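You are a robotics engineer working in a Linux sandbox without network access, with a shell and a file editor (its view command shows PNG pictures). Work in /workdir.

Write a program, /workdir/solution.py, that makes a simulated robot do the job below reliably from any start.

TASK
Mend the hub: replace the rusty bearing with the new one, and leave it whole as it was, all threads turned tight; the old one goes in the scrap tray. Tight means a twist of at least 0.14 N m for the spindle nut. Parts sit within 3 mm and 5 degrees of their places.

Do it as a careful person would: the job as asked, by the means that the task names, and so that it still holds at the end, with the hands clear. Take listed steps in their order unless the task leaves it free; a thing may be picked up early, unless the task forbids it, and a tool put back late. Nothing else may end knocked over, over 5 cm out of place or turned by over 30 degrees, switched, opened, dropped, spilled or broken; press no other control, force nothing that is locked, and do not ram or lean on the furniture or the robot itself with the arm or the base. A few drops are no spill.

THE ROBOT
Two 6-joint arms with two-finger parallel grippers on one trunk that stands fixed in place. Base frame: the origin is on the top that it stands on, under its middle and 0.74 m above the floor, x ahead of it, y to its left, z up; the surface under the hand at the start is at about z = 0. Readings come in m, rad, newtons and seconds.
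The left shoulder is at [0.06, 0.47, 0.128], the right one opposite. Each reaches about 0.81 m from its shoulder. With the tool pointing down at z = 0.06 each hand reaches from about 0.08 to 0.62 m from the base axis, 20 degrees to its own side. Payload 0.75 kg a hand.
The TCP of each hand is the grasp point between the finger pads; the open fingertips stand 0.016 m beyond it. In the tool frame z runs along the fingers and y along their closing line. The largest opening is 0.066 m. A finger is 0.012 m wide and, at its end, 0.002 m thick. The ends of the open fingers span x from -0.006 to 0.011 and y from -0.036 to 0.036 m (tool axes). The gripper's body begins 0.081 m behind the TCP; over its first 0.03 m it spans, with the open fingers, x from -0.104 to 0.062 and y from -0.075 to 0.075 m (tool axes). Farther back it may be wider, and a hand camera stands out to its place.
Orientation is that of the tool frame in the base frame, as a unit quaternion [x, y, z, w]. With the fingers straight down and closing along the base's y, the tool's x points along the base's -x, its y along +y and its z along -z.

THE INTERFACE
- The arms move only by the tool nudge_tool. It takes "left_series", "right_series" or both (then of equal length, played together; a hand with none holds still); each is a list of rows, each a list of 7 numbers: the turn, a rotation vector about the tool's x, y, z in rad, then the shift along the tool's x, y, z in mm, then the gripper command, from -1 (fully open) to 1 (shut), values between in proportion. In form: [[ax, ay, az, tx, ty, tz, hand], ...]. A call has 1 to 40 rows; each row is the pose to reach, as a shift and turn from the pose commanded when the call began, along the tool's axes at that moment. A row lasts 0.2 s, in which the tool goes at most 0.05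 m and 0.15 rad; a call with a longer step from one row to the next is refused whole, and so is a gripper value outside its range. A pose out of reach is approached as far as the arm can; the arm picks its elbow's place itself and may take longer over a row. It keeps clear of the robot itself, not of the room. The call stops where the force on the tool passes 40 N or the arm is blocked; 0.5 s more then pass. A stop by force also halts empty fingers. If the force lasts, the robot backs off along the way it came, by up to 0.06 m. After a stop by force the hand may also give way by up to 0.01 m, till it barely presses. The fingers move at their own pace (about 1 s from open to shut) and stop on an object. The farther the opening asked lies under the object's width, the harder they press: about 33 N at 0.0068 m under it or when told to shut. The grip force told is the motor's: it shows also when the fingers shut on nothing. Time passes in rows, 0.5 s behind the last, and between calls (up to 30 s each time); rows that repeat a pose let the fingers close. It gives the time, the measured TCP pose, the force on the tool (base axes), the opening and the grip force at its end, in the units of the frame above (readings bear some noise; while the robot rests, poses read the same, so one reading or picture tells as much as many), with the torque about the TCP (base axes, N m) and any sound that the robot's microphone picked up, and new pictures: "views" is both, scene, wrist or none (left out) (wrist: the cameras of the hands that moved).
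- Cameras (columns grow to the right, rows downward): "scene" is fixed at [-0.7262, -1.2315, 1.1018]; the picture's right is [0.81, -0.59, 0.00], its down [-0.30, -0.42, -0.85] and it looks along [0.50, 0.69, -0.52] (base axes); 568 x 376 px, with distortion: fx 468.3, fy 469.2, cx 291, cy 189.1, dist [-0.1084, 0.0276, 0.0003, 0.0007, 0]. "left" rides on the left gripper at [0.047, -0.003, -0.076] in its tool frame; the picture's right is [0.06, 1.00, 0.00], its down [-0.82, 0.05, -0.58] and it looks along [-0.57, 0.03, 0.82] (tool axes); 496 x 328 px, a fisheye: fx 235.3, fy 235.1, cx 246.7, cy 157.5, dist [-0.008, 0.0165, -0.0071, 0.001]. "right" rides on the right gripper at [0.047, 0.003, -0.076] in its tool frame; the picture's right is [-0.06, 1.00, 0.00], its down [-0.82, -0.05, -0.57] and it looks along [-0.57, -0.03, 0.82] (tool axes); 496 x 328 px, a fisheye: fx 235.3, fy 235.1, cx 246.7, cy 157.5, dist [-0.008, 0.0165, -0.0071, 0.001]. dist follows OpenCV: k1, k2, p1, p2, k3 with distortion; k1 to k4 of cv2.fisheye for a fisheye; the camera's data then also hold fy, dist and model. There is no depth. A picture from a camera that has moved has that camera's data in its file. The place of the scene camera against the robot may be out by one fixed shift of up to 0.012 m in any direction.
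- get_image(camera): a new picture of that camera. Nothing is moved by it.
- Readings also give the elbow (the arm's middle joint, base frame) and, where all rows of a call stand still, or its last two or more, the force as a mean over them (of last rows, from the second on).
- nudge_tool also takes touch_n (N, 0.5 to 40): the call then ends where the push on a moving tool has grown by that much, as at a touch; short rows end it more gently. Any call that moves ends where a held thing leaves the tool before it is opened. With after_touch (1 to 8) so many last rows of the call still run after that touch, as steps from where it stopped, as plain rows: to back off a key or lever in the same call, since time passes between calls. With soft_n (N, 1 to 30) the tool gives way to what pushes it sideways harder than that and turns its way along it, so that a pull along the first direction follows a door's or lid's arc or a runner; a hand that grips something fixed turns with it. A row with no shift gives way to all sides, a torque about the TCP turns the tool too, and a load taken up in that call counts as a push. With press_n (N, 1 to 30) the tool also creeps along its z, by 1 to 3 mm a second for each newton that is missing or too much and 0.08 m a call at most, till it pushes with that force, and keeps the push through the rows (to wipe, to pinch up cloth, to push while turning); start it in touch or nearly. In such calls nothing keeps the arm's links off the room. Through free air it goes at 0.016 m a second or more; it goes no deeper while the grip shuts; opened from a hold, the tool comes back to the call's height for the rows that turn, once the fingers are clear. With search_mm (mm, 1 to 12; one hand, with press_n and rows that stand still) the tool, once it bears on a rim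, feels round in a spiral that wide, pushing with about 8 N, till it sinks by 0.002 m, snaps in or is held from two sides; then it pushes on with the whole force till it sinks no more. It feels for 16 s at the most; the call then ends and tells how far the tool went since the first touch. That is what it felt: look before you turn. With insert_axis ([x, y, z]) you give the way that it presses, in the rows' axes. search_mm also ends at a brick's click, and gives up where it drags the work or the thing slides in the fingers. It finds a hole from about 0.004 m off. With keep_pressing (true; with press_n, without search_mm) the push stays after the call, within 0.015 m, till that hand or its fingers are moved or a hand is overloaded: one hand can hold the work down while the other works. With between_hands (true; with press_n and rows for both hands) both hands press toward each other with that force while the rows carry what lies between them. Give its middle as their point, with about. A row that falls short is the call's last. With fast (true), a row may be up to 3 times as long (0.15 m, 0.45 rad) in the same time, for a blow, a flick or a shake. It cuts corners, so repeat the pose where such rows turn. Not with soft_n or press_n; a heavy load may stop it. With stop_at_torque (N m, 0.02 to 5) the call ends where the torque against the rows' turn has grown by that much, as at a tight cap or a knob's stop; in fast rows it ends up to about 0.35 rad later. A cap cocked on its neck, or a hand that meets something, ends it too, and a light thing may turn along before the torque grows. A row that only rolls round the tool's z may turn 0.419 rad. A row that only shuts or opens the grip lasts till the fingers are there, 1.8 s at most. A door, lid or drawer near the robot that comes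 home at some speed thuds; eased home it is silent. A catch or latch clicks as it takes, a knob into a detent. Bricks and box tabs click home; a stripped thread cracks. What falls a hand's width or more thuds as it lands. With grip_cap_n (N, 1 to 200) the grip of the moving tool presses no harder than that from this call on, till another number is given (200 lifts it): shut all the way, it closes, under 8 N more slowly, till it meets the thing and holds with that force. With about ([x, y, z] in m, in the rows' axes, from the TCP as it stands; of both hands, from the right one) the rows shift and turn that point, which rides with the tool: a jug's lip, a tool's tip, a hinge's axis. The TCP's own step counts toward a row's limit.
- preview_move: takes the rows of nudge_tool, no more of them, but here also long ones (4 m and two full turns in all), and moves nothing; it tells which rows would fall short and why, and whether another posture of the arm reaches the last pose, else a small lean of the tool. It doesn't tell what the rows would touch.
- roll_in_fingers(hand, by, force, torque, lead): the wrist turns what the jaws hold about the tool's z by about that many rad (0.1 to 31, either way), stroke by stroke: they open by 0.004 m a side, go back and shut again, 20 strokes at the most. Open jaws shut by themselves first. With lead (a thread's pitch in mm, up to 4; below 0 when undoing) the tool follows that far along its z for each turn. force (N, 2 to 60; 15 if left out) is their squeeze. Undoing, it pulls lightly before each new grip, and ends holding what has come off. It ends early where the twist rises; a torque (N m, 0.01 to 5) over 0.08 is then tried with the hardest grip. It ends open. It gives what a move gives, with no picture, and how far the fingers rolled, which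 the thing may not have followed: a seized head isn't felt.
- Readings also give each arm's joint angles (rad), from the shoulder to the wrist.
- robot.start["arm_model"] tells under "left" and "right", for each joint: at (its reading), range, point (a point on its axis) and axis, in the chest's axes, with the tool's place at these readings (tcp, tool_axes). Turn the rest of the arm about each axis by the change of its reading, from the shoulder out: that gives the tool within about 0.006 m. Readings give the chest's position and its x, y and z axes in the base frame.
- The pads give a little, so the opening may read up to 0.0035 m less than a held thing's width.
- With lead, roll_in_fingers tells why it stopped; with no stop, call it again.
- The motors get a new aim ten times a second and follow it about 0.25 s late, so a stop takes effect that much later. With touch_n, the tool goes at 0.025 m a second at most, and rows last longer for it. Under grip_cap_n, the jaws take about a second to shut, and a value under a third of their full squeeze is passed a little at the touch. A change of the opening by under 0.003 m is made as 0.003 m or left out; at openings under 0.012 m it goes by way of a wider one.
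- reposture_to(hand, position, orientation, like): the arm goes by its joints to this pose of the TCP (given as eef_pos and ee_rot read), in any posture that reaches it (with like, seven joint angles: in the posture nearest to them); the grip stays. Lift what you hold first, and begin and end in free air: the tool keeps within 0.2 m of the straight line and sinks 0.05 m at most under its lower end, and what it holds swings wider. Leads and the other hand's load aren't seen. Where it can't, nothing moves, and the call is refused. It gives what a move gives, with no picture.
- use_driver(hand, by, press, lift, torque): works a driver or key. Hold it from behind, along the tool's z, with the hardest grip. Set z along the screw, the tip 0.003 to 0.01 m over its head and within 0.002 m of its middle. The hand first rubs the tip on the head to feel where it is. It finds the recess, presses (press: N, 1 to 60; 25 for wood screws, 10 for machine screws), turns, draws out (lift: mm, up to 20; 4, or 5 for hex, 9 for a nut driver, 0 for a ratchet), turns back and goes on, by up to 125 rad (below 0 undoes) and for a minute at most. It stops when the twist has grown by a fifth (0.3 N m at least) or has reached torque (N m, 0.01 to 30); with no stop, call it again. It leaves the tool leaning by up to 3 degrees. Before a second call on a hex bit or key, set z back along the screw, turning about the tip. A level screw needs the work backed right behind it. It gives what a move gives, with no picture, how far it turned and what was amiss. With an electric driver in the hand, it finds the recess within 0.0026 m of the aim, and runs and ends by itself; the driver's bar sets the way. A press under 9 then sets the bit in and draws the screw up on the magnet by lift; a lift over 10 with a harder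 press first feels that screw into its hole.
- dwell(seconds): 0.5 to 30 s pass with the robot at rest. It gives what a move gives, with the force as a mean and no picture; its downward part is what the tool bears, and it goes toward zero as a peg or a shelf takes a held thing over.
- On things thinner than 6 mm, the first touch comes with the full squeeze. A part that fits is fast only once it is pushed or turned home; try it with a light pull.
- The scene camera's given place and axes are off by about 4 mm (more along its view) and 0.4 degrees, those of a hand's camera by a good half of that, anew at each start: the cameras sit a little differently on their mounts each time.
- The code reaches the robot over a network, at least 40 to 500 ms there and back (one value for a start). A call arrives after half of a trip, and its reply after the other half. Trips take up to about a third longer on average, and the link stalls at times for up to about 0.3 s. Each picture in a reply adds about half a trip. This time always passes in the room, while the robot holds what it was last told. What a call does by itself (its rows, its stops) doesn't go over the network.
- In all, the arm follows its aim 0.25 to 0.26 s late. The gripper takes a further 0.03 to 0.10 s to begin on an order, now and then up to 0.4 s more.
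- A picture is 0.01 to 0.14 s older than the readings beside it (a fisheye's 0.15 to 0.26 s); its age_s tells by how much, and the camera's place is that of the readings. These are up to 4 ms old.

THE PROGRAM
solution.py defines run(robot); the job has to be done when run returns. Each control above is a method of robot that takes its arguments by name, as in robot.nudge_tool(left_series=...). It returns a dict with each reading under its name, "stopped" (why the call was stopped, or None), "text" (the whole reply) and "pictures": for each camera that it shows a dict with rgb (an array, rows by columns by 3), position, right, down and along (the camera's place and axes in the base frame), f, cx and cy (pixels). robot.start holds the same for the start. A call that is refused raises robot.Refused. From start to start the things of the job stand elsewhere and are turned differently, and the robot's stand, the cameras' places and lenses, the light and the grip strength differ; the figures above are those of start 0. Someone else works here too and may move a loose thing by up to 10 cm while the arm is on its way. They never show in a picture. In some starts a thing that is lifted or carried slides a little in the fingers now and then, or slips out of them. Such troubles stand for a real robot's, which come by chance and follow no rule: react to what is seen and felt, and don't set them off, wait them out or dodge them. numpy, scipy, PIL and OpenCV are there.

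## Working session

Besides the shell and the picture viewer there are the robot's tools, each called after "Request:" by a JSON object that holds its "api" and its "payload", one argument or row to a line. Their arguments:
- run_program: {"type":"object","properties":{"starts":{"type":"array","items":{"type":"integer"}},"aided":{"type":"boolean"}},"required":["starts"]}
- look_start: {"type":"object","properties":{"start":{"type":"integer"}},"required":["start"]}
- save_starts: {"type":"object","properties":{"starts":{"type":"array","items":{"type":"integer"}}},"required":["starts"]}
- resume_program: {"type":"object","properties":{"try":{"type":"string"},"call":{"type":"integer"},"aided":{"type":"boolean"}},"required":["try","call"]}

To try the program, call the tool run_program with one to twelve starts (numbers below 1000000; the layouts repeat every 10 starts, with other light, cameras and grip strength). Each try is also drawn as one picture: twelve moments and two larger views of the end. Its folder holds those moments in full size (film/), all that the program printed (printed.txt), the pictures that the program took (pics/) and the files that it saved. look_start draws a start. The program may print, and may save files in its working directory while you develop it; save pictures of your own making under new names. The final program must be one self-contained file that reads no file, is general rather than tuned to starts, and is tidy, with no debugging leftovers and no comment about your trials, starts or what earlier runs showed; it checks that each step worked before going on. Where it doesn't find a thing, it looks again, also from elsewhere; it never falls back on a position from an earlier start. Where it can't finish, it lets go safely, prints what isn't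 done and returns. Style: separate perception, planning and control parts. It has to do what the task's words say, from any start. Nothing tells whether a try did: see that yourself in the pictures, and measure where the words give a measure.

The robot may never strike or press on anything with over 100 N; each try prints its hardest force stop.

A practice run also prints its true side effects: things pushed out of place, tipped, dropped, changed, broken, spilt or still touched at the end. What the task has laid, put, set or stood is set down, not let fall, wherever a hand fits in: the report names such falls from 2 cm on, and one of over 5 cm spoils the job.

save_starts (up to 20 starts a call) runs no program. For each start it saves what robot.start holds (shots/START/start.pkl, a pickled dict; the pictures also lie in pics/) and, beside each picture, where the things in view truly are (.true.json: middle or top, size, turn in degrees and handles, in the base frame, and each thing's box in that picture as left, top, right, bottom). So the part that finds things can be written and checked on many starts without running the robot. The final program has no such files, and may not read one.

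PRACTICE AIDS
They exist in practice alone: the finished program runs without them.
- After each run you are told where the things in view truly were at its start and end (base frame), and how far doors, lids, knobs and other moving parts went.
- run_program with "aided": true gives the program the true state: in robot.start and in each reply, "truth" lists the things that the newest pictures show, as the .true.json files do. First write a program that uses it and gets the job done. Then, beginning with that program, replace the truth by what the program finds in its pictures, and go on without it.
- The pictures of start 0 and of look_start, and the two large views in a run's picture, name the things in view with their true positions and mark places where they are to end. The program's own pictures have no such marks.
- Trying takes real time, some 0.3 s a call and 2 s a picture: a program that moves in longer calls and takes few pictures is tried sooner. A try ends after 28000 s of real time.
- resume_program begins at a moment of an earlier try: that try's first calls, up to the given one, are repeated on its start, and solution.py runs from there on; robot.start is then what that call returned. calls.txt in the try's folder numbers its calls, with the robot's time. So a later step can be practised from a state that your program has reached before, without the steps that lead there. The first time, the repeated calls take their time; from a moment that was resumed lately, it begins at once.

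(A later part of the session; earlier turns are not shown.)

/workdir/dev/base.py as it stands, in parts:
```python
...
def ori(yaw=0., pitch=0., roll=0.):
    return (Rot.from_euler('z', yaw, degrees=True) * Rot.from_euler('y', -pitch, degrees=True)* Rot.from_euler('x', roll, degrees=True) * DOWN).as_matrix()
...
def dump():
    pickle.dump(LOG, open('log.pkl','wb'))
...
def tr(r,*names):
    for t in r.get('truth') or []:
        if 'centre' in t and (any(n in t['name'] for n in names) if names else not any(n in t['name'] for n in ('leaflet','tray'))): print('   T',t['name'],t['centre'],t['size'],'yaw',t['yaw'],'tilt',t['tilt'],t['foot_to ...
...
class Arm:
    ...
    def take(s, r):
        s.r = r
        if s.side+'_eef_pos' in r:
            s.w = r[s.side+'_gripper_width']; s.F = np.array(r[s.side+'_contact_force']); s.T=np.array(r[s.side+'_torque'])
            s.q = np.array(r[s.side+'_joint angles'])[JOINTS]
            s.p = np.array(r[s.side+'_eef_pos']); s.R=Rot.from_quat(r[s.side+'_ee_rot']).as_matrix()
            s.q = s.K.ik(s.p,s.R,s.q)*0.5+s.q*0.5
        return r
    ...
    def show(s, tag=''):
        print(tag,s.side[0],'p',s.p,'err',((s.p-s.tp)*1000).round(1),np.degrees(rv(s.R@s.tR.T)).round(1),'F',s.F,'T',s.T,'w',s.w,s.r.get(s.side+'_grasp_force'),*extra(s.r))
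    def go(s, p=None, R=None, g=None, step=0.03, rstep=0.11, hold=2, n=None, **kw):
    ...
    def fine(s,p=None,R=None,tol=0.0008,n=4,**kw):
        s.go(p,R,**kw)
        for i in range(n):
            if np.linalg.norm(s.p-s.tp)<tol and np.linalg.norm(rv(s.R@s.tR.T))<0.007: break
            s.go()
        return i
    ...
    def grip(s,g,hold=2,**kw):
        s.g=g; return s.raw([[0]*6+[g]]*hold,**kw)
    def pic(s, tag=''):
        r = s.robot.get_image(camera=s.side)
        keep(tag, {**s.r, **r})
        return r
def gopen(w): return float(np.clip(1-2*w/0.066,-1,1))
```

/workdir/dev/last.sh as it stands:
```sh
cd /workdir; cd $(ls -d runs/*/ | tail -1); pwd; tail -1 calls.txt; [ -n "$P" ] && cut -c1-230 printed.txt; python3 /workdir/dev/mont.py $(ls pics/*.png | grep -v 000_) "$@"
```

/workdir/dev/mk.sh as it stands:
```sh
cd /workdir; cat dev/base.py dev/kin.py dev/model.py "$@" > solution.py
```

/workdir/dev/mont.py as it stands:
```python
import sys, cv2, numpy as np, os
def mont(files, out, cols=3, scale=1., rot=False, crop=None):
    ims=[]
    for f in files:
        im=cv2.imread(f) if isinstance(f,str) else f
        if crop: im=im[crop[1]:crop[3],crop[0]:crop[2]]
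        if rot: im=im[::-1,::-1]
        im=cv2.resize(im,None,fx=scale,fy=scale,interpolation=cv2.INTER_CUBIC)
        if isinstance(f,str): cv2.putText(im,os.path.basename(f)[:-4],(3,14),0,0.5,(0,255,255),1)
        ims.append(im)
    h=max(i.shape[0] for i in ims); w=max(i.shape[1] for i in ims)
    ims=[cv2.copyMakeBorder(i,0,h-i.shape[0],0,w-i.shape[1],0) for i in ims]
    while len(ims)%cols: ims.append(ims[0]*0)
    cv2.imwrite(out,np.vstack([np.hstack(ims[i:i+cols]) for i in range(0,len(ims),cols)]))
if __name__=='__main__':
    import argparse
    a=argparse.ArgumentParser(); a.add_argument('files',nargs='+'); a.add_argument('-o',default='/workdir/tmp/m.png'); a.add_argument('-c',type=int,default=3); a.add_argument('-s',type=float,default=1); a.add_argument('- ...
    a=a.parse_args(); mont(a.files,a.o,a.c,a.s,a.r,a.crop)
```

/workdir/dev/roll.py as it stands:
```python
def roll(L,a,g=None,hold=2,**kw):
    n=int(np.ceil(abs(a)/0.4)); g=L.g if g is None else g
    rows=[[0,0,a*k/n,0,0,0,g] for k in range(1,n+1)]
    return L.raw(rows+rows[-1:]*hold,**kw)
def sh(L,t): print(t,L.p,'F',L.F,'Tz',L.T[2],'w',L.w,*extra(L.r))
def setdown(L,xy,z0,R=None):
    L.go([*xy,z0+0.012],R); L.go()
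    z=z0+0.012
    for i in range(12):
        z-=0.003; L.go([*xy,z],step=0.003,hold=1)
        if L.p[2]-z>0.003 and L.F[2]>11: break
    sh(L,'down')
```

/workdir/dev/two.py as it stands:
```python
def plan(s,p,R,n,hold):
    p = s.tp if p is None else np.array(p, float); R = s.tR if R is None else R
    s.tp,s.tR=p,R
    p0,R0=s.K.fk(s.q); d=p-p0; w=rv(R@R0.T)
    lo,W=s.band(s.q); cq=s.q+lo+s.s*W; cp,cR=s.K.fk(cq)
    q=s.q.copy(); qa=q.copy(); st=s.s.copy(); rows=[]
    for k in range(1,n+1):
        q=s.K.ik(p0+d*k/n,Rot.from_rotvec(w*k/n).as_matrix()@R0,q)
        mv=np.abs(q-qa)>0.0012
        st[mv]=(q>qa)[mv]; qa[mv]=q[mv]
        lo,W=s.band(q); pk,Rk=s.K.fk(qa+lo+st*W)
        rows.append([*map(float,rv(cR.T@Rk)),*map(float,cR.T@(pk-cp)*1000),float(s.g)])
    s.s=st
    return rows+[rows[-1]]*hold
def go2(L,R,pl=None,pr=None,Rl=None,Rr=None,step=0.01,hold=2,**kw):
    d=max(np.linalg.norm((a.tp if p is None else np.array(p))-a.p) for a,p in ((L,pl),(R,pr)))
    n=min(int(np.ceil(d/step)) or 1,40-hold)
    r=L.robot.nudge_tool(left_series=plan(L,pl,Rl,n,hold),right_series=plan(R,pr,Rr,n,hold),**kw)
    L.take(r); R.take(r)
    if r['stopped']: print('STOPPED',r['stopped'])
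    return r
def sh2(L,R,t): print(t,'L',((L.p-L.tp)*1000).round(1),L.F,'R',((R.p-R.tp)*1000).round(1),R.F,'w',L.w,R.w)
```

```bash
cd /workdir; P=1 sh dev/last.sh -c 6 -s 1.2 --crop 230 0 400 130
```

```text
/workdir/runs/022_start0
304 466.1 s nudge_tool
offset [0.001 0.001 0.   ]
h0.040 L [ 1.1  0.4 -0.3] [-8.5 -6.  -3.8] R [-2.1  0.4  2. ] [ 7.1  9.2 -2.9] w 0.011 0.011
          | four- [0.139, 0.05, 0.116] tilt 4 | small [0.14, 0.051, 0.138] tilt 4
h0.033 L [ 1.9  0.5 -1.1] [-5.5 -6.5 -0.3] R [-1.5 -0.2  0.4] [ 4.9  7.4 -1.8] w 0.011 0.011
          | four- [0.14, 0.05, 0.108] tilt 3 | small [0.14, 0.051, 0.13] tilt 3
h0.026 L [2.5 1.1 0.5] [-4.5 -6.4 -1.4] R [-1.3  0.3  1.5] [ 5.3  5.7 -0.5] w 0.011 0.011
          | four- [0.14, 0.05, 0.102] tilt 3 | small [0.14, 0.051, 0.125] tilt 3
h0.018 L [ 1.8  0.5 -0.7] [-4.7 -5.5 -1.7] R [-2.5 -0.3  0. ] [ 4.6  3.6 -1.3] w 0.011 0.011
          | four- [0.139, 0.05, 0.093] tilt 3 | small [0.14, 0.051, 0.125] tilt 3
h0.008 L [ 1.3  1.6 -0.2] [-1.5 -5.  -1.4] R [-2.9 -0.3  0.1] [2.5 4.4 0.4] w 0.011 0.011
          | four- [0.139, 0.05, 0.083] tilt 3 | small [0.14, 0.051, 0.125] tilt 3
h0.000 L [2.3 1.  1.1] [-0.7 -0.7  4.3] R [-3.  -0.6  1.2] [-0.6  0.6  3.5] w 0.011 0.011
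          | four- [0.139, 0.05, 0.077] tilt 2 | small [0.14, 0.051, 0.125] tilt 3
offset [0.004 0.001 0.   ]
h0.040 L [2.2 0.2 3.7] [ 2.5  1.3 -1.8] R [-1.6  0.7  4.7] [-1.1  3.2 -1. ] w 0.011 0.011
          | four- [0.143, 0.049, 0.119] tilt 4 | small [0.143, 0.051, 0.141] tilt 4
h0.033 L [1.6 0.3 2.5] [3.5 1.  0.2] R [-1.7  0.2  4.8] [-2.7  0.1 -1. ] w 0.011 0.011
          | four- [0.143, 0.049, 0.112] tilt 4 | small [0.142, 0.051, 0.134] tilt 4
h0.026 L [ 2.1 -0.5  3.3] [6.  2.  7.4] R [-2.1 -0.2  5.2] [-4.5 -8.6  4.5] w 0.011 0.011
          | four- [0.143, 0.049, 0.105] tilt 3 | small [0.141, 0.05, 0.128] tilt 3
h0.018 L [ 0.6  0.8 -4.2] [ 4.5  3.2 -2.1] R [-2.9  0.7 -4.8] [-4.1 -2.8 -0.8] w 0.011 0.0108
          | four- [0.142, 0.05, 0.088] tilt 2 | small [0.14, 0.05, 0.11] tilt 2
h0.008 L [0.2 0.8 0.6] [4.9 5.  0.3] R [-2.1 -0.6 -0.6] [-6.4 -0.3  0.3] w 0.011 0.0108
          | four- [0.142, 0.049, 0.083] tilt 1 | small [0.14, 0.05, 0.105] tilt 1
h0.000 L [0.6 0.7 1.8] [5.2 8.2 5.2] R [-2.5 -0.5  1.1] [-8.1 -6.4  6. ] w 0.011 0.0108
          | four- [0.142, 0.049, 0.076] tilt 0 | small [0.14, 0.05, 0.098] tilt 0
offset [0.001 0.005 0.   ]
h0.040 L [-0.8 -0.6  3.8] [ 3.6  9.7 -5.1] R [-0.4  1.5  5. ] [-3.9 -2.1 -3.3] w 0.011 0.0092
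          | four- [0.139, 0.052, 0.119] tilt 3 | small [0.138, 0.053, 0.14] tilt 3
h0.033 L [ 0.6 -2.   3.7] [ 5.2  4.2 -0.6] R [ 0.9 -0.1  4.4] [-5.3 -2.8 -1.9] w 0.011 0.0092
          | four- [0.141, 0.05, 0.111] tilt 2 | small [0.139, 0.051, 0.133] tilt 2
h0.026 L [-0.7 -0.5  0.8] [4.4 1.9 0.1] R [1.1 0.1 1.7] [-5.1 -1.7  0.9] w 0.011 0.009
          | four- [0.14, 0.051, 0.101] tilt 2 | small [0.14, 0.051, 0.123] tilt 2
h0.018 L [-0.9  0.  -0.7] [ 3.5  4.4 -2.9] R [ 0.7  0.5 -1.1] [-2.5 -1.5 -0.3] w 0.011 0.009
          | four- [0.14, 0.052, 0.091] tilt 1 | small [0.14, 0.051, 0.114] tilt 2
STOPPED stopped in row 1 (right hand): the held thing left the tool; the commanded pose is now the measured one
h0.008 L [-4.4 -0.8  7.9] [ 1.5 -3.4 -3.7] R [4.7 1.7 9.8] [1.  4.3 0.8] w 0.011 0.0
          | four- [0.139, 0.05, 0.084] tilt 5 | small [0.14, 0.05, 0.111] tilt 1
offset [-0.005  0.001  0.   ]
h0.040 L [ 6.7 -0.1  4.5] [11.6  2.8 -7.7] R [ 0.  -0.9  1.5] [-0.6 -5.9  0.4] w 0.011 0.0
          | four- [0.141, 0.051, 0.101] tilt 11 | small [0.139, 0.049, 0.125] tilt 10
h0.033 L [ 6.9 -0.6  7.6] [17.2  3.5 -2.1] R [0.  0.7 1.5] [-0.3  0.2  4.3] w 0.011 0.0
          | four- [0.14, 0.05, 0.098] tilt 10 | small [0.139, 0.049, 0.125] tilt 9
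h0.026 L [3.2 0.4 7.8] [13.9 13.2 -1.9] R [-0.3  0.7  0.7] [-1.   0.2  4.5] w 0.011 0.0
          | four- [0.139, 0.049, 0.092] tilt 9 | small [0.139, 0.049, 0.124] tilt 14
h0.018 L [ 0.9 -2.5  9.6] [15.1 15.7 10.9] R [ 0.6 -1.1  0.2] [-1.1  0.9  5.1] w 0.011 0.0
          | four- [0.138, 0.049, 0.086] tilt 8 | small [0.139, 0.048, 0.124] tilt 20
STOPPED stopped in row 5 (left hand): the held thing left the tool; the commanded pose is now the measured one
h0.008 L [-8.3 -3.4  6.9] [ 1.3 -0.6  0.3] R [2.3 0.3 4.6] [ 0.9 -1.8 -1.3] w 0.0 0.0
          | four- [0.139, 0.049, 0.076] tilt 0 | small [0.139, 0.048, 0.124] tilt 20
h0.000 L [-0.5 -3.4 12.3] [-1.1 -1.1 10.7] R [1.5 1.4 8.6] [0.  1.3 4.8] w 0.0 0.0
          | four- [0.141, 0.05, 0.077] tilt 3 | small [0.139, 0.048, 0.124] tilt 20
```

View /workdir/tmp/m.png

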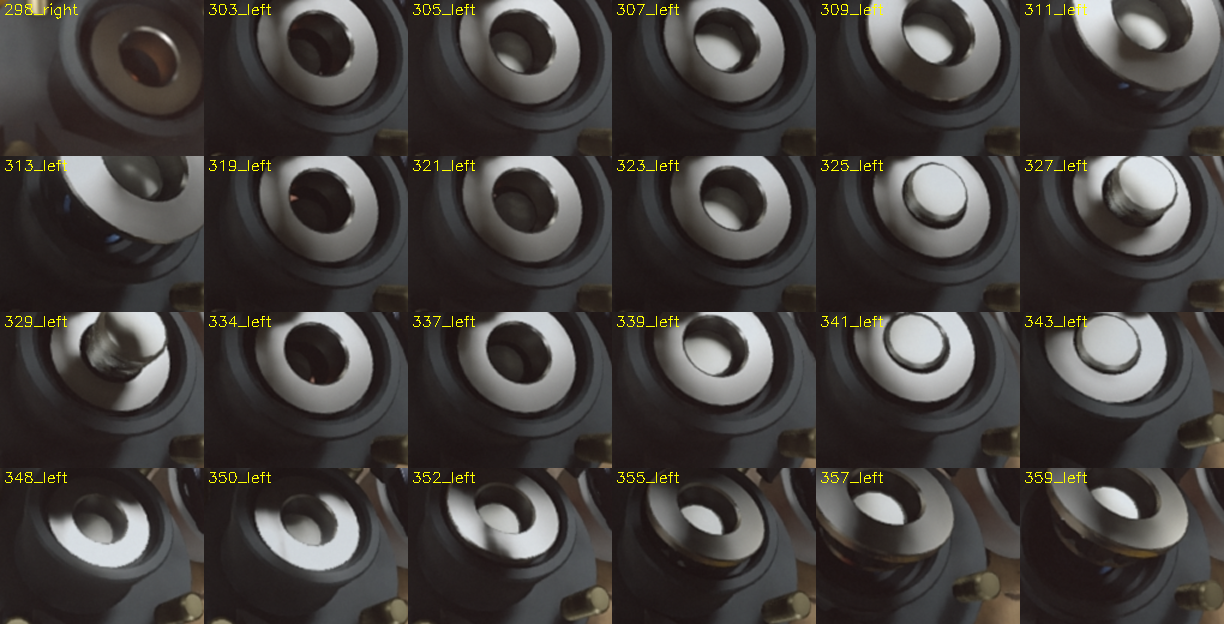

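```bash
cd /workdir
grep -n . runs/021_start0/calls.txt | sed -n 222,232p
cat > dev/e16.py <<'EOF'
def run(robot):
    L = Arm(robot,'left'); R = Arm(robot,'right'); L.g=R.g=1.
    Z=np.array([0,0,1.]); pl=L.p.copy(); pr=R.p.copy(); pl[2]=pr[2]=0.105
    u=np.array([.707,.707,0])
    go2(L,R,pl,pr,step=0.003); go2(L,R); R.pic(); L.pic()
    def push(d):
        rows={}
        for a,sg in((L,1),(R,-1)):
            v=a.R.T@(u*sg*d); rows[a.side+'_series']=[[0,0,0,*map(float,v),1.]]*3
        r=robot.nudge_tool(**rows); L.take(r); R.take(r); sh2(L,R,'d%d'%d); print('     gap',round(((L.p-R.p)@u)*1000,1),r['stopped'])
        return r['stopped']
    for d in [-2,-2,-2,-2]:
        push(d)
    R.pic(); L.pic()
    for i,d in enumerate([2]*14):
        if push(d): break
        if i%3==2: R.pic(); L.pic()
    dump()
EOF
sh dev/mk.sh dev/roll.py dev/two.py dev/e16.py
```

```text
222:222 355.7 s nudge_tool
223:223 355.9 s get_image
224:224 356.4 s get_image
225:225 358.1 s nudge_tool
226:226 358.3 s get_image
227:227 358.7 s get_image
228:228 360.5 s nudge_tool
229:229 361.9 s nudge_tool
230:230 362.1 s get_image
231:231 364.1 s nudge_tool
232:232 365.5 s nudge_tool
```

Request:
{"api": "resume_program", "payload": {
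  "try": "runs/021_start0",
  "call": 233,
  "aided": true
}}

```text
start 0: the program ran to its end; ended at 398 s after 31 calls; force stops 1, the hardest at 40 N; side effects: hub body is still touched; picture: runs/023_start0/film.png
truly, at the start (base frame, m): new bearing middle [0.151, -0.19, 0.008], turned 143.0 degrees; four-stud hub middle [0.14, 0.05, 0.076], turned -90.0 degrees; red grease cap middle [0.14, 0.05, 0.125], turned -90.0 degrees; scrap tray top [0.054, 0.26, 0.004], turned -103.0 degrees; hub leaflet middle [0.447, 0.123, 0.133], turned -99.0 degrees; scrap tray middle [0.054, 0.26, 0.014], turned -103.0 degrees
truly, at the end (base frame, m): new bearing middle [0.151, -0.19, 0.008], turned 143.0 degrees; bearing spacer middle [0.14, 0.05, 0.075], turned -90.0 degrees; four-stud hub middle [0.139, 0.049, 0.088], turned -85.0 degrees; small outer bearing middle [0.14, 0.049, 0.112], turned -85.0 degrees; spindle washer middle [0.226, 0.227, 0.002], turned -85.0 degrees; spindle nut middle [0.183, 0.165, 0.008], turned -163.0 degrees; red grease cap middle [0.263, 0.167, 0.018], turned -97.0 degrees; scrap tray top [0.054, 0.26, 0.004], turned -103.0 degrees; scrap tray middle [0.054, 0.26, 0.014], turned -103.0 degrees; hub leaflet middle [0.447, 0.123, 0.133], turned -99.0 degrees
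d-2 L [ 0.6 -2.4  6.3] [ 1.   1.3 -1.8] R [-1.9  1.1  7.8] [-0.9 -8.1 -5.7] w 0.011 0.011
     gap 107.6 None
d-2 L [ 0.  -2.2  5.2] [ 1.4  5.  -2.9] R [-2.   1.1  6.4] [ -1.9 -14.5  -6.7] w 0.011 0.011
     gap 107.4 None
d-2 L [ 0.  -2.5  3.9] [ 1.8  8.  -3.8] R [-2.4  1.   5.6] [ -4.6 -17.3  -5.8] w 0.011 0.011
     gap 107.5 None
d-2 L [ 0.2 -2.3  3.4] [ 2.2 10.7 -4.9] R [-2.5  1.9  4.8] [ -6.  -17.2  -7.4] w 0.011 0.011
     gap 107.3 None
d2 L [ 0.3 -2.1  3. ] [ 1.7  7.1 -4.6] R [-2.6  2.2  4.8] [-1.9 -9.9 -3.6] w 0.011 0.011
     gap 107.3 None
d2 L [ 0.5 -2.   3. ] [ 0.7  3.1 -4.9] R [-2.5  2.3  4.9] [-0.3 -4.6 -2.9] w 0.011 0.011
     gap 107.4 None
d2 L [ 1.  -1.7  3.1] [-0.7  0.8 -5.6] R [-2.5  2.6  4.4] [ 3.   4.1 -2.3] w 0.011 0.011
     gap 107.7 None
d2 L [ 1.  -1.7  3. ] [ 0.7 -5.7 -6. ] R [-2.5  2.2  3.5] [ 3.7  8.5 -2.9] w 0.011 0.011
     gap 108.0 None
d2 L [ 1.  -1.7  3. ] [-2.  -5.6 -6.7] R [-2.   1.3  1.3] [ 4.7 12.5 -4.3] w 0.011 0.011
     gap 108.3 None
d2 L [ 0.9 -1.5  2.8] [-1.9 -9.9 -6.4] R [-1.8  1.   0.3] [ 6.5 13.9 -4. ] w 0.011 0.011
     gap 108.5 None
d2 L [ 0.9 -1.2  2.7] [ -2.5 -11.4  -6.4] R [-0.9  0.2 -0.5] [ 8.3 17.5 -5.7] w 0.011 0.011
     gap 108.6 None
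d2 L [ 0.4 -1.1  2.3] [ -3.3 -15.2  -7.7] R [-0.2 -0.4 -1.8] [10.  20.2 -6. ] w 0.011 0.011
     gap 108.2 None
d2 L [ 0.  -0.7  1.9] [ -4.3 -16.3  -7.6] R [ 0.3 -1.3 -3.2] [11.  25.1 -7.7] w 0.011 0.011
     gap 108.5 None
d2 L [-0.4  0.   1.9] [ -6.4 -19.5  -8.5] R [ 0.5 -2.  -3.4] [13.3 26.2 -8.4] w 0.011 0.011
     gap 109.1 None
d2 L [-0.6  0.3  2. ] [ -6.4 -22.   -9.5] R [ 1.  -2.5 -3.8] [13.  29.6 -8.9] w 0.011 0.0112
     gap 109.2 None
d2 L [-0.9  0.6  1.9] [ -8.5 -20.5 -10.2] R [ 1.6 -2.9 -3.8] [15.9 32.6 -9.5] w 0.011 0.0112
     gap 109.0 None
d2 L [-1.2  1.1  1.6] [-0.7 -2.2 -3. ] R [ 1.8 -3.1 -3. ] [-0.4  2.7 -3.7] w 0.011 0.0112
     gap 109.2 stopped in row 3 (right hand): the force on the tool passed its limit at 40 N (the readings are from after the stop); the commanded pose is now the measured one
```

```bash
cd /workdir; sh dev/last.sh -c 6 -s 1.7 --crop 190 90 310 200
```

```text
/workdir/runs/023_start0
264 397.9 s nudge_tool
```

View /workdir/tmp/m.png

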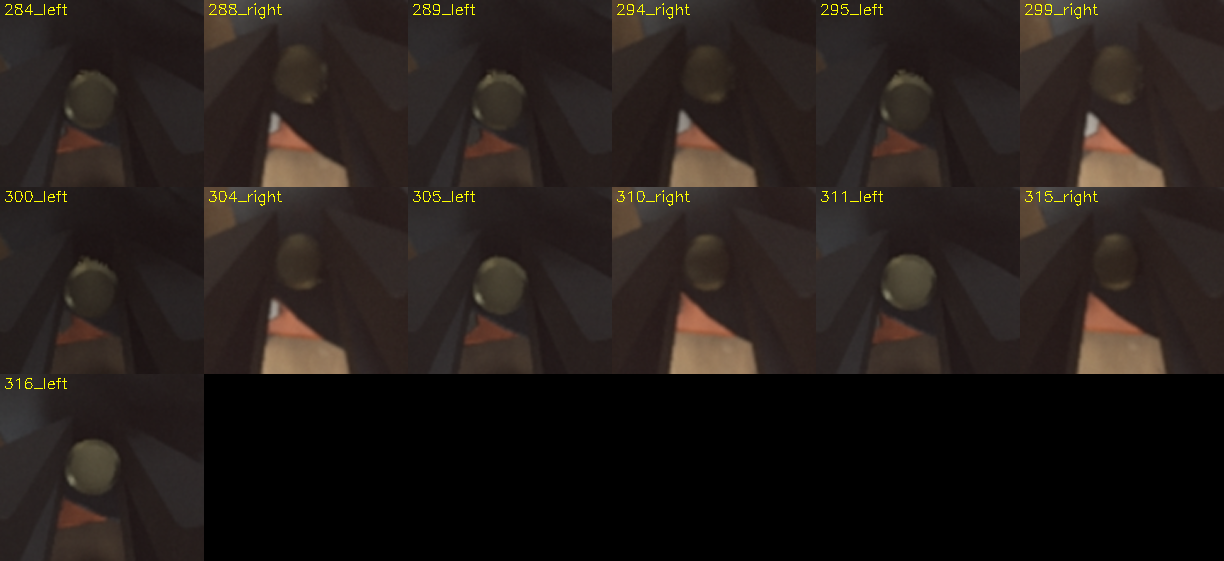

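```bash
cd /workdir; sed -n 258,282p runs/022_start0/calls.txt | tr '\n' ';'; ls runs/022_start0/film; python3 - <<'EOF'
import pickle
L=pickle.load(open('/workdir/runs/022_start0/log.pkl','rb'))
for t,r in L[:17]: print(r['time_s'],r['right_eef_pos'],r['right_gripper_width'],r['right_grasp_force'],r['right_torque'],r['left_torque'])
EOF
```

```text
258 399.8 s get_image;259 401.8 s nudge_tool;260 402.0 s get_image;261 405.6 s nudge_tool;262 407.4 s nudge_tool;263 408.8 s nudge_tool;264 410.6 s nudge_tool;265 410.9 s get_image;266 413.1 s nudge_tool;267 413.3 s get_image;268 415.5 s nudge_tool;269 415.8 s get_image;270 418.1 s nudge_tool;271 418.5 s get_image;272 420.2 s nudge_tool;273 420.5 s get_image;274 422.4 s nudge_tool;275 422.7 s get_image;276 426.2 s nudge_tool;277 428.0 s nudge_tool;278 429.4 s nudge_tool;279 431.3 s nudge_tool;280 431.6 s get_image;281 433.9 s nudge_tool;282 434.2 s get_image;00_350s.png
01_369s.png
02_369s.png
03_390s.png
04_390s.png
05_411s.png
06_411s.png
07_434s.png
08_434s.png
09_457s.png
10_457s.png
11_466s.png
390.1 [0.1079, 0.0081, 0.134] 0.011 33.2 [-0.13, -0.07, 0.18] [-0.1, 0.0, 0.0]
392.5 [0.1085, 0.0075, 0.1254] 0.011 32.9 [-0.21, -0.21, 0.2] [0.31, 0.28, -0.2]
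394.7 [0.1087, 0.008, 0.1195] 0.011 33.5 [-0.25, -0.19, 0.25] [0.32, 0.27, -0.21]
397.1 [0.1075, 0.0074, 0.11] 0.011 33.4 [-0.17, -0.2, 0.25] [0.32, 0.21, -0.19]
399.6 [0.1071, 0.0074, 0.1001] 0.011 33.1 [-0.18, -0.1, 0.24] [0.33, 0.2, -0.13]
401.8 [0.107, 0.0071, 0.0932] 0.011 32.9 [-0.24, -0.13, 0.12] [0.44, 0.41, -0.3]
410.6 [0.1114, 0.0084, 0.1367] 0.011 33.6 [-0.31, -0.02, 0.12] [0.49, 0.25, -0.24]
413.1 [0.1113, 0.0079, 0.1298] 0.011 33.1 [-0.32, -0.06, 0.27] [0.39, 0.22, -0.16]
415.5 [0.1109, 0.0075, 0.1232] 0.011 32.6 [-0.19, 0.13, 0.12] [0.59, 0.37, -0.35]
418.1 [0.1101, 0.0084, 0.1052] 0.0108 33.1 [-0.32, 0.13, 0.18] [0.37, 0.09, -0.11]
420.2 [0.1109, 0.0071, 0.0994] 0.0108 33.0 [-0.33, 0.2, 0.21] [0.52, 0.34, -0.2]
422.4 [0.1105, 0.0072, 0.0931] 0.0108 33.3 [-0.41, 0.01, 0.21] [0.62, 0.45, -0.26]
431.3 [0.1096, 0.0132, 0.137] 0.0092 32.8 [-0.01, 0.05, 0.09] [-0.04, 0.11, 0.07]
433.9 [0.1109, 0.0116, 0.1294] 0.0092 33.0 [-0.3, -0.02, 0.19] [0.34, 0.23, -0.04]
436.3 [0.1111, 0.0118, 0.1197] 0.009 33.4 [-0.36, 0.06, 0.14] [0.38, 0.09, 0.0]
438.8 [0.1107, 0.0122, 0.1089] 0.009 33.1 [-0.34, 0.13, 0.09] [-0.01, -0.12, 0.16]
440.4 [0.1147, 0.0134, 0.1098] 0.0 25.4 [-0.19, 0.13, 0.0] [0.05, 0.04, 0.07]
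```

```bash
cd /workdir; cat > dev/e17.py <<'EOF'
def tt(r):
    out=''
    for t in r.get('truth') or []:
        if t['name'] in('four-stud hub','small outer bearing'): out+=' | %s %s tilt %s yaw %s'%(t['name'][:5],t['centre'],t['tilt'],t['yaw'])
    return out
def run(robot):
    L = Arm(robot,'left'); R = Arm(robot,'right'); L.g=R.g=1.
    Z=np.array([0,0,1.]); pl=L.p.copy(); pr=R.p.copy(); L.s[1]=R.s[1]=1
    print(tt(R.pic())); L.pic()
    for h in (0.01,0.02,0.03,0.045):
        go2(L,R,pl+h*Z,pr+h*Z,step=0.004); sh2(L,R,'h'); print(tt(R.pic())); L.pic()
    dump()
EOF
sh dev/mk.sh dev/roll.py dev/two.py dev/e17.py
```

```text
(no output)
```

Request:
{"api": "resume_program", "payload": {
  "try": "runs/022_start0",
  "call": 275,
  "aided": true
}}

```text
start 0: the program ran to its end; ended at 436 s after 14 calls; force stops 0; side effects: hub body is still touched; picture: runs/024_start0/film.png
truly, at the start (base frame, m): new bearing middle [0.151, -0.19, 0.008], turned 143.0 degrees; four-stud hub middle [0.14, 0.05, 0.076], turned -90.0 degrees; red grease cap middle [0.14, 0.05, 0.125], turned -90.0 degrees; scrap tray top [0.054, 0.26, 0.004], turned -103.0 degrees; hub leaflet middle [0.447, 0.123, 0.133], turned -99.0 degrees; scrap tray middle [0.054, 0.26, 0.014], turned -103.0 degrees
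truly, at the end (base frame, m): new bearing middle [0.151, -0.19, 0.008], turned 143.0 degrees; four-stud hub middle [0.144, 0.046, 0.124], turned -86.0 degrees; small outer bearing middle [0.142, 0.047, 0.146], turned -86.0 degrees; spindle washer middle [0.226, 0.227, 0.002], turned -85.0 degrees; spindle nut middle [0.183, 0.165, 0.008], turned -163.0 degrees; rusty bearing middle [0.14, 0.05, 0.053], turned -85.0 degrees; scrap tray top [0.054, 0.26, 0.004], turned -103.0 degrees; scrap tray middle [0.054, 0.26, 0.014], turned -103.0 degrees; hub leaflet middle [0.447, 0.123, 0.133], turned -99.0 degrees
 | four- [0.142, 0.049, 0.076] tilt 0 yaw -88.0 | small [0.14, 0.05, 0.098] tilt 0 yaw -88.0
h L [-3.5  1.9 -9.4] [  2.6   5.1 -15.6] R [  2.9  -2.  -10. ] [ -5.3   3.9 -12.6] w 0.011 0.0108
 | four- [0.141, 0.049, 0.076] tilt 0 yaw -83.0 | small [0.14, 0.05, 0.098] tilt 0 yaw -83.0
h L [-4.5  1.2 -4.8] [  3.    3.9 -18.6] R [ 3.3 -0.5 -4.5] [ -4.1   0.7 -16.2] w 0.011 0.0098
 | four- [0.141, 0.048, 0.091] tilt 2 yaw -83.0 | small [0.14, 0.05, 0.113] tilt 2 yaw -83.0
h L [-2.6 -1.1  0.5] [ -0.8   2.6 -18.1] R [ 1.3  1.  -0.1] [ -2.2   8.6 -16. ] w 0.011 0.0096
 | four- [0.142, 0.048, 0.106] tilt 2 yaw -86.0 | small [0.14, 0.049, 0.128] tilt 2 yaw -86.0
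h L [-0.6 -3.   3.6] [ -1.4  -3.8 -15.8] R [ 3.7 -1.   2.3] [ -0.1   7.2 -15.8] w 0.011 0.0096
 | four- [0.144, 0.046, 0.124] tilt 2 yaw -86.0 | small [0.142, 0.047, 0.146] tilt 2 yaw -86.0
```

```bash
cd /workdir; sh dev/last.sh -c 6 -s 1.7 --crop 190 90 310 200
```

```text
/workdir/runs/024_start0
289 435.2 s get_image
```

View /workdir/tmp/m.png

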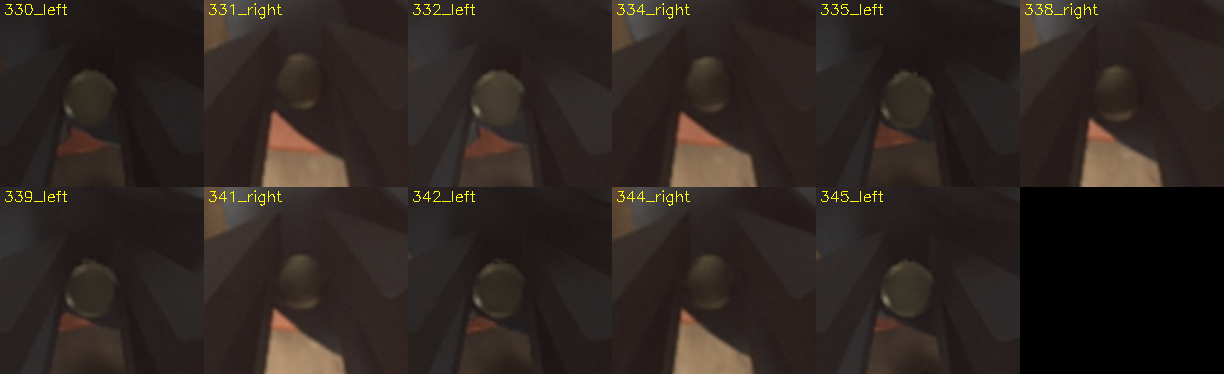

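```bash
cd /workdir
cat > dev/e18.py <<'EOF'
def run(robot):
    L = Arm(robot,'left'); R = Arm(robot,'right'); L.g=R.g=1.; L.s[1]=R.s[1]=0
    Z=np.array([0,0,1.]); pl=L.p.copy(); pr=R.p.copy(); d=np.array([0.055,-0.135,0])
    for f in (0.33,0.66,1):
        go2(L,R,pl+f*d,pr+f*d,step=0.008); sh2(L,R,'f'); tr(L.pic(),'four')
    pl+=d; pr+=d
    for z in (0.12,0.07,0.06,0.056,0.052,0.048,0.044):
        pl[2]=pr[2]=z; go2(L,R,pl,pr,step=0.008); sh2(L,R,'z%.3f'%z)
        if L.p[2]-z>0.003 and R.p[2]-z>0.003 and L.F[2]+R.F[2]>10: break
    tr(L.pic(),'four')
    go2(L,R,L.p,R.p)
    L.g=R.g=gopen(0.024)
    r=robot.nudge_tool(left_series=[[0]*6+[L.g]]*2,right_series=[[0]*6+[L.g]]*2); L.take(r); R.take(r)
    go2(L,R,L.p+[0,.01,0.08],R.p+[0,-.01,0.08]); tr(L.pic(),'four')
    R.go([0.2,-0.28,0.2]); R.go(None,ori(30),g=-1)
    L.go([0.2,0.1,0.19]); L.go([0.136,0.06,0.19],ori(-70),g=-1)
    L.fine([0.136,0.0515,0.15]); tr(L.pic())
    L.fine([0.136,0.0515,0.09],g=gopen(0.04),step=0.01); L.pic(); L.grip(1.); sh(L,'spacer'); 
    for z in (0.1,0.12,0.16): L.go([0.136,0.0515,z],step=0.005); L.show(); tr(L.pic(),'spacer','rusty')
    L.go([0.15,0.22,0.16]); setdown(L,[0.165,0.22],0.029); L.grip(gopen(0.045)); L.go([0.165,0.22,0.08]); tr(L.pic(),'spacer')
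    L.go([0.165,0.22,0.17],g=-1); L.go([0.136,0.0515,0.17]); L.fine([0.136,0.0515,0.13]); L.pic();  L.fine([0.136,0.0515,0.062],step=0.01); L.pic()
    dump()
EOF
sh dev/mk.sh dev/roll.py dev/two.py dev/e18.py
```

```text
(no output)
```

Request:
{"api": "resume_program", "payload": {
  "try": "runs/021_start0",
  "call": 246,
  "aided": true
}}

```text
start 0: the program ran to its end; ended at 480 s after 58 calls; force stops 0; side effects: none; picture: runs/025_start0/film.png
truly, at the start (base frame, m): new bearing middle [0.151, -0.19, 0.008], turned 143.0 degrees; four-stud hub middle [0.14, 0.05, 0.076], turned -90.0 degrees; red grease cap middle [0.14, 0.05, 0.125], turned -90.0 degrees; scrap tray top [0.054, 0.26, 0.004], turned -103.0 degrees; hub leaflet middle [0.447, 0.123, 0.133], turned -99.0 degrees; scrap tray middle [0.054, 0.26, 0.014], turned -103.0 degrees
truly, at the end (base frame, m): new bearing middle [0.151, -0.19, 0.008], turned 143.0 degrees; four-stud hub middle [0.2, -0.089, 0.036], turned -79.0 degrees; small outer bearing middle [0.2, -0.088, 0.058], turned -79.0 degrees; spindle washer middle [0.226, 0.227, 0.002], turned -85.0 degrees; spindle nut middle [0.183, 0.165, 0.008], turned -163.0 degrees; red grease cap middle [0.263, 0.167, 0.018], turned -97.0 degrees; rusty bearing middle [0.139, 0.05, 0.053], turned -90.0 degrees; scrap tray top [0.054, 0.26, 0.004], turned -103.0 degrees; scrap tray middle [0.054, 0.26, 0.014], turned -103.0 degrees; hub leaflet middle [0.447, 0.123, 0.133], turned -99.0 degrees
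.8 -1.8  0.1] [-1.9 -1.5  3.9] w 0.011 0.011
z0.052 L [6.5 2.5 2.4] [7.1 2.7 1.8] R [-1.3 -0.8  1.3] [ -3.9 -11.2  14.1] w 0.0112 0.011
z0.048 L [6.3 2.1 5.7] [ 4.2 14.1  5.7] R [-1.   2.2  3.1] [-7.5 -5.6 11.2] w 0.0112 0.0094
   T four-stud hub [0.198, -0.088, 0.036] [0.126, 0.126, 0.072] yaw -85.0 tilt 0 [0.0, 0.072]
   T four-stud hub [0.2, -0.089, 0.036] [0.126, 0.126, 0.072] yaw -79.0 tilt 0 [0.0, 0.072]
   T new bearing [0.151, -0.19, 0.008] [0.045, 0.045, 0.016] yaw 143.0 tilt 0 [0.0, 0.016]
   T bearing spacer [0.14, 0.05, 0.075] [0.025, 0.025, 0.028] yaw -90.0 tilt 0 [0.061, 0.09]
   T four-stud hub [0.2, -0.089, 0.036] [0.126, 0.126, 0.072] yaw -79.0 tilt 0 [0.0, 0.072]
   T small outer bearing [0.2, -0.088, 0.058] [0.038, 0.038, 0.016] yaw -79.0 tilt 0 [0.05, 0.066]
   T spindle washer [0.226, 0.227, 0.002] [0.033, 0.031, 0.003] yaw -85.0 tilt 0 [0.0, 0.003]
   T spindle nut [0.183, 0.165, 0.008] [0.029, 0.033, 0.016] yaw -163.0 tilt 0 [0.0, 0.016]
   T red grease cap [0.263, 0.167, 0.018] [0.051, 0.051, 0.035] yaw -97.0 tilt 0 [0.0, 0.035]
   T rusty bearing [0.139, 0.05, 0.053] [0.045, 0.045, 0.016] yaw -90.0 tilt 0 [0.045, 0.061]
spacer [0.1376 0.0518 0.0891] F [0.7 2.6 6.4] Tz -0.02 w 0.0234 stops so far: 1, the hardest at 43 N
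 l p [0.1378 0.0518 0.0947] err [ 1.8  0.3 -5.3] [0.6 0.1 0.4] F [  1.2   1.4 -13.9] T [-0.51  0.02 -0.02] w 0.0234 33.1 stops so far: 1, the hardest at 43 N
   T bearing spacer [0.14, 0.05, 0.081] [0.025, 0.025, 0.028] yaw -87.0 tilt 2 [0.066, 0.096]
   T rusty bearing [0.139, 0.05, 0.053] [0.045, 0.045, 0.016] yaw -90.0 tilt 0 [0.045, 0.061]
 l p [0.137  0.0517 0.1194] err [ 1.   0.2 -0.6] [ 0.1 -0.1  0.1] F [ 1.8 -1.3 -7.5] T [-0.34 -0.14  0.03] w 0.0234 33.4 stops so far: 1, the hardest at 43 N
   T bearing spacer [0.14, 0.05, 0.106] [0.025, 0.025, 0.028] yaw -87.0 tilt 2 [0.091, 0.121]
   T rusty bearing [0.139, 0.05, 0.053] [0.045, 0.045, 0.016] yaw -90.0 tilt 0 [0.045, 0.061]
 l p [0.1332 0.0513 0.1611] err [-2.8 -0.2  1.1] [ 0.2  0.  -0.4] F [ 1.   0.  -7.5] T [-0.33 -0.13 -0.01] w 0.0234 33.2 stops so far: 1, the hardest at 43 N
   T bearing spacer [0.136, 0.049, 0.148] [0.025, 0.025, 0.028] yaw -87.0 tilt 2 [0.133, 0.162]
   T rusty bearing [0.139, 0.05, 0.053] [0.045, 0.045, 0.016] yaw -90.0 tilt 0 [0.045, 0.061]
down [0.1657 0.2194 0.0274] F [-0.3  7.4 18.6] Tz -0.07 w 0.0234 stops so far: 1, the hardest at 43 N
   T bearing spacer [0.169, 0.218, 0.014] [0.025, 0.025, 0.028] yaw -88.0 tilt 0 [0.0, 0.029]
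```

```bash
cd /workdir; P=1 sh dev/last.sh -c 5 -s 1 --crop 110 0 390 220
```

```text
/workdir/runs/025_start0
304 479.4 s get_image
f L [0.5 0.5 6.3] [-13.    6.7 -12. ] R [-2.4  1.8  4.5] [12.  21.8 -4.4] w 0.011 0.011
   T four-stud hub [0.156, 0.006, 0.182] [0.126, 0.126, 0.072] yaw -92.0 tilt 2 [0.143, 0.22]
f L [ 1.2 -0.1  1.3] [-13.3   6.7 -10.3] R [-2.9  0.9  0.4] [10.8 22.5 -6.6] w 0.011 0.011
   T four-stud hub [0.174, -0.04, 0.177] [0.126, 0.126, 0.072] yaw -92.0 tilt 2 [0.139, 0.215]
f L [ 0.4 -0.7 -0.4] [-12.3   9.2 -10.6] R [-3.8 -1.3  0.8] [12.  18.7 -5.4] w 0.011 0.011
   T four-stud hub [0.192, -0.088, 0.176] [0.126, 0.126, 0.072] yaw -91.0 tilt 3 [0.136, 0.216]
z0.120 L [6.1 2.  2.5] [-3.2 -6.9  0.6] R [-0.7  0.9  6.9] [ 3.9  3.9 -2.4] w 0.011 0.0112
z0.070 L [ 7.6  2.5 -2.9] [-3.2 -2.3 -1.9] R [-1.4  0.9  3. ] [ 2.5  5.2 -1.1] w 0.011 0.011
z0.060 L [ 5.1  2.7 -2.6] [-2.4  2.  -3.3] R [-3.  -0.5 -0.2] [-0.6  3.8  0.5] w 0.011 0.011
z0.056 L [ 5.5  2.7 -1.4] [ 5.7 -3.7  0.8] R [-1.8 -1.8  0.1] [-1.9 -1.5  3.9] w 0.011 0.011
z0.052 L [6.5 2.5 2.4] [7.1 2.7 1.8] R [-1.3 -0.8  1.3] [ -3.9 -11.2  14.1] w 0.0112 0.011
z0.048 L [6.3 2.1 5.7] [ 4.2 14.1  5.7] R [-1.   2.2  3.1] [-7.5 -5.6 11.2] w 0.0112 0.0094
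   T four-stud hub [0.198, -0.088, 0.036] [0.126, 0.126, 0.072] yaw -85.0 tilt 0 [0.0, 0.072]
   T four-stud hub [0.2, -0.089, 0.036] [0.126, 0.126, 0.072] yaw -79.0 tilt 0 [0.0, 0.072]
   T new bearing [0.151, -0.19, 0.008] [0.045, 0.045, 0.016] yaw 143.0 tilt 0 [0.0, 0.016]
   T bearing spacer [0.14, 0.05, 0.075] [0.025, 0.025, 0.028] yaw -90.0 tilt 0 [0.061, 0.09]
   T four-stud hub [0.2, -0.089, 0.036] [0.126, 0.126, 0.072] yaw -79.0 tilt 0 [0.0, 0.072]
   T small outer bearing [0.2, -0.088, 0.058] [0.038, 0.038, 0.016] yaw -79.0 tilt 0 [0.05, 0.066]
   T spindle washer [0.226, 0.227, 0.002] [0.033, 0.031, 0.003] yaw -85.0 tilt 0 [0.0, 0.003]
   T spindle nut [0.183, 0.165, 0.008] [0.029, 0.033, 0.016] yaw -163.0 tilt 0 [0.0, 0.016]
   T red grease cap [0.263, 0.167, 0.018] [0.051, 0.051, 0.035] yaw -97.0 tilt 0 [0.0, 0.035]
   T rusty bearing [0.139, 0.05, 0.053] [0.045, 0.045, 0.016] yaw -90.0 tilt 0 [0.045, 0.061]
spacer [0.1376 0.0518 0.0891] F [0.7 2.6 6.4] Tz -0.02 w 0.0234 stops so far: 1, the hardest at 43 N
 l p [0.1378 0.0518 0.0947] err [ 1.8  0.3 -5.3] [0.6 0.1 0.4] F [  1.2   1.4 -13.9] T [-0.51  0.02 -0.02] w 0.0234 33.1 stops so far: 1, the hardest at 43 N
   T bearing spacer [0.14, 0.05, 0.081] [0.025, 0.025, 0.028] yaw -87.0 tilt 2 [0.066, 0.096]
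   T rusty bearing [0.139, 0.05, 0.053] [0.045, 0.045, 0.016] yaw -90.0 tilt 0 [0.045, 0.061]
 l p [0.137  0.0517 0.1194] err [ 1.   0.2 -0.6] [ 0.1 -0.1  0.1] F [ 1.8 -1.3 -7.5] T [-0.34 -0.14  0.03] w 0.0234 33.4 stops so far: 1, the hardest at 43 N
   T bearing spacer [0.14, 0.05, 0.106] [0.025, 0.025, 0.028] yaw -87.0 tilt 2 [0.091, 0.121]
   T rusty bearing [0.139, 0.05, 0.053] [0.045, 0.045, 0.016] yaw -90.0 tilt 0 [0.045, 0.061]
 l p [0.1332 0.0513 0.1611] err [-2.8 -0.2  1.1] [ 0.2  0.  -0.4] F [ 1.   0.  -7.5] T [-0.33 -0.13 -0.01] w 0.0234 33.2 stops so far: 1, the hardest at 43 N
   T bearing spacer [0.136, 0.049, 0.148] [0.025, 0.025, 0.028] yaw -87.0 tilt 2 [0.133, 0.162]
   T rusty bearing [0.139, 0.05, 0.053] [0.045, 0.045, 0.016] yaw -90.0 tilt 0 [0.045, 0.061]
down [0.1657 0.2194 0.0274] F [-0.3  7.4 18.6] Tz -0.07 w 0.0234 stops so far: 1, the hardest at 43 N
   T bearing spacer [0.169, 0.218, 0.014] [0.025, 0.025, 0.028] yaw -88.0 tilt 0 [0.0, 0.029]
```

View /workdir/tmp/m.png

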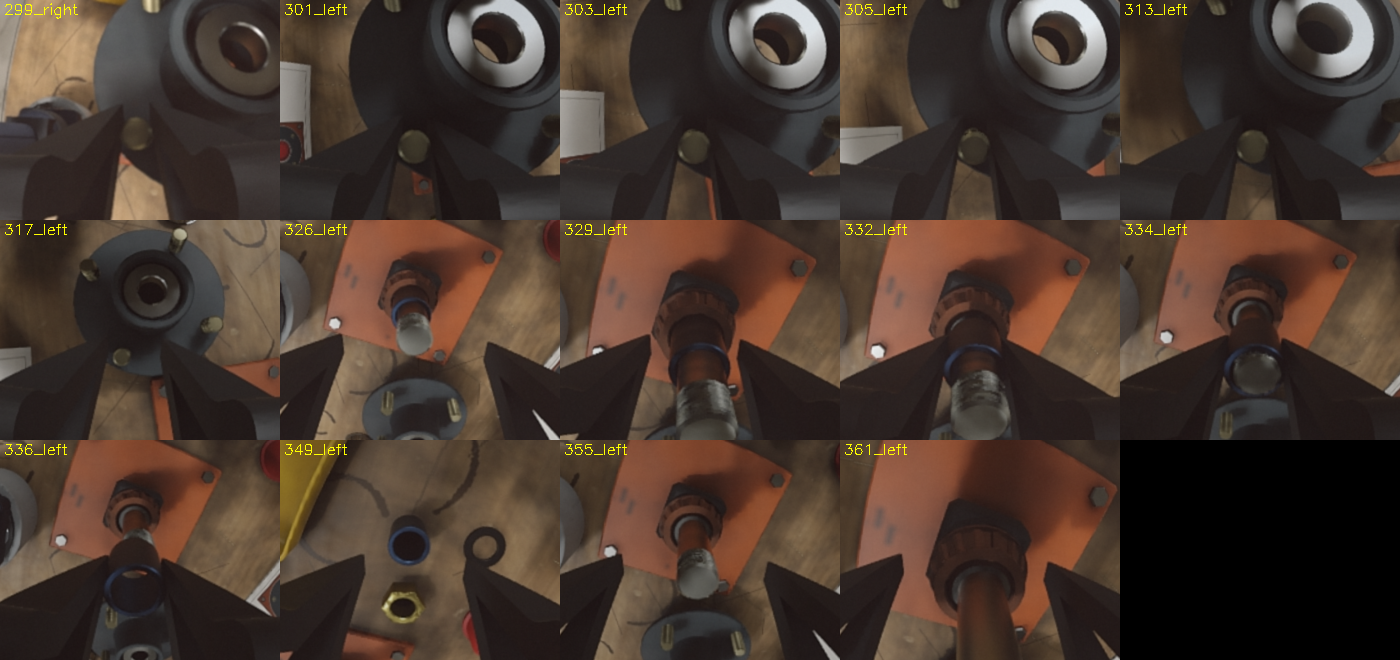

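```bash
cd /workdir
cat > dev/e19.py <<'EOF'
def tt(r,n):
    for t in r.get('truth') or []:
        if n in t['name'] and 'centre' in t: return '%s tilt %s'%(t['centre'],t['tilt'])
def run(robot):
    L = Arm(robot,'left')
    L.fine([0.137,0.0515,0.058]); L.grip(1.); sh(L,'grip'); r=L.pic(); print(tt(r,'rusty'))
    c=L.p[:2].copy()
    for z in (0.07,0.1,0.14): L.go([*c,z],step=0.005); L.show(); print(tt(L.pic(),'rusty'))
    for d in ([0,0],[0.002,0],[0.004,0],[0,0.002],[0,-0.003],[0.006,0]):
        L.fine([*(c+d),0.142],n=3); print('off',d,L.p,tt(L.pic(),'rusty'))
        z=0.142
        for i in range(10):
            z-=0.004; L.go([*(c+d),z],step=0.002,hold=1)
            if L.p[2]-z>0.003 and L.F[2]>11: break
        print('    end',round(z,3),L.p,L.F,tt(L.pic(),'rusty'))
        L.go([*L.p[:2],0.145],step=0.006)
    dump()
EOF
sh dev/mk.sh dev/roll.py dev/two.py dev/e19.py
```

```text
(no output)
```

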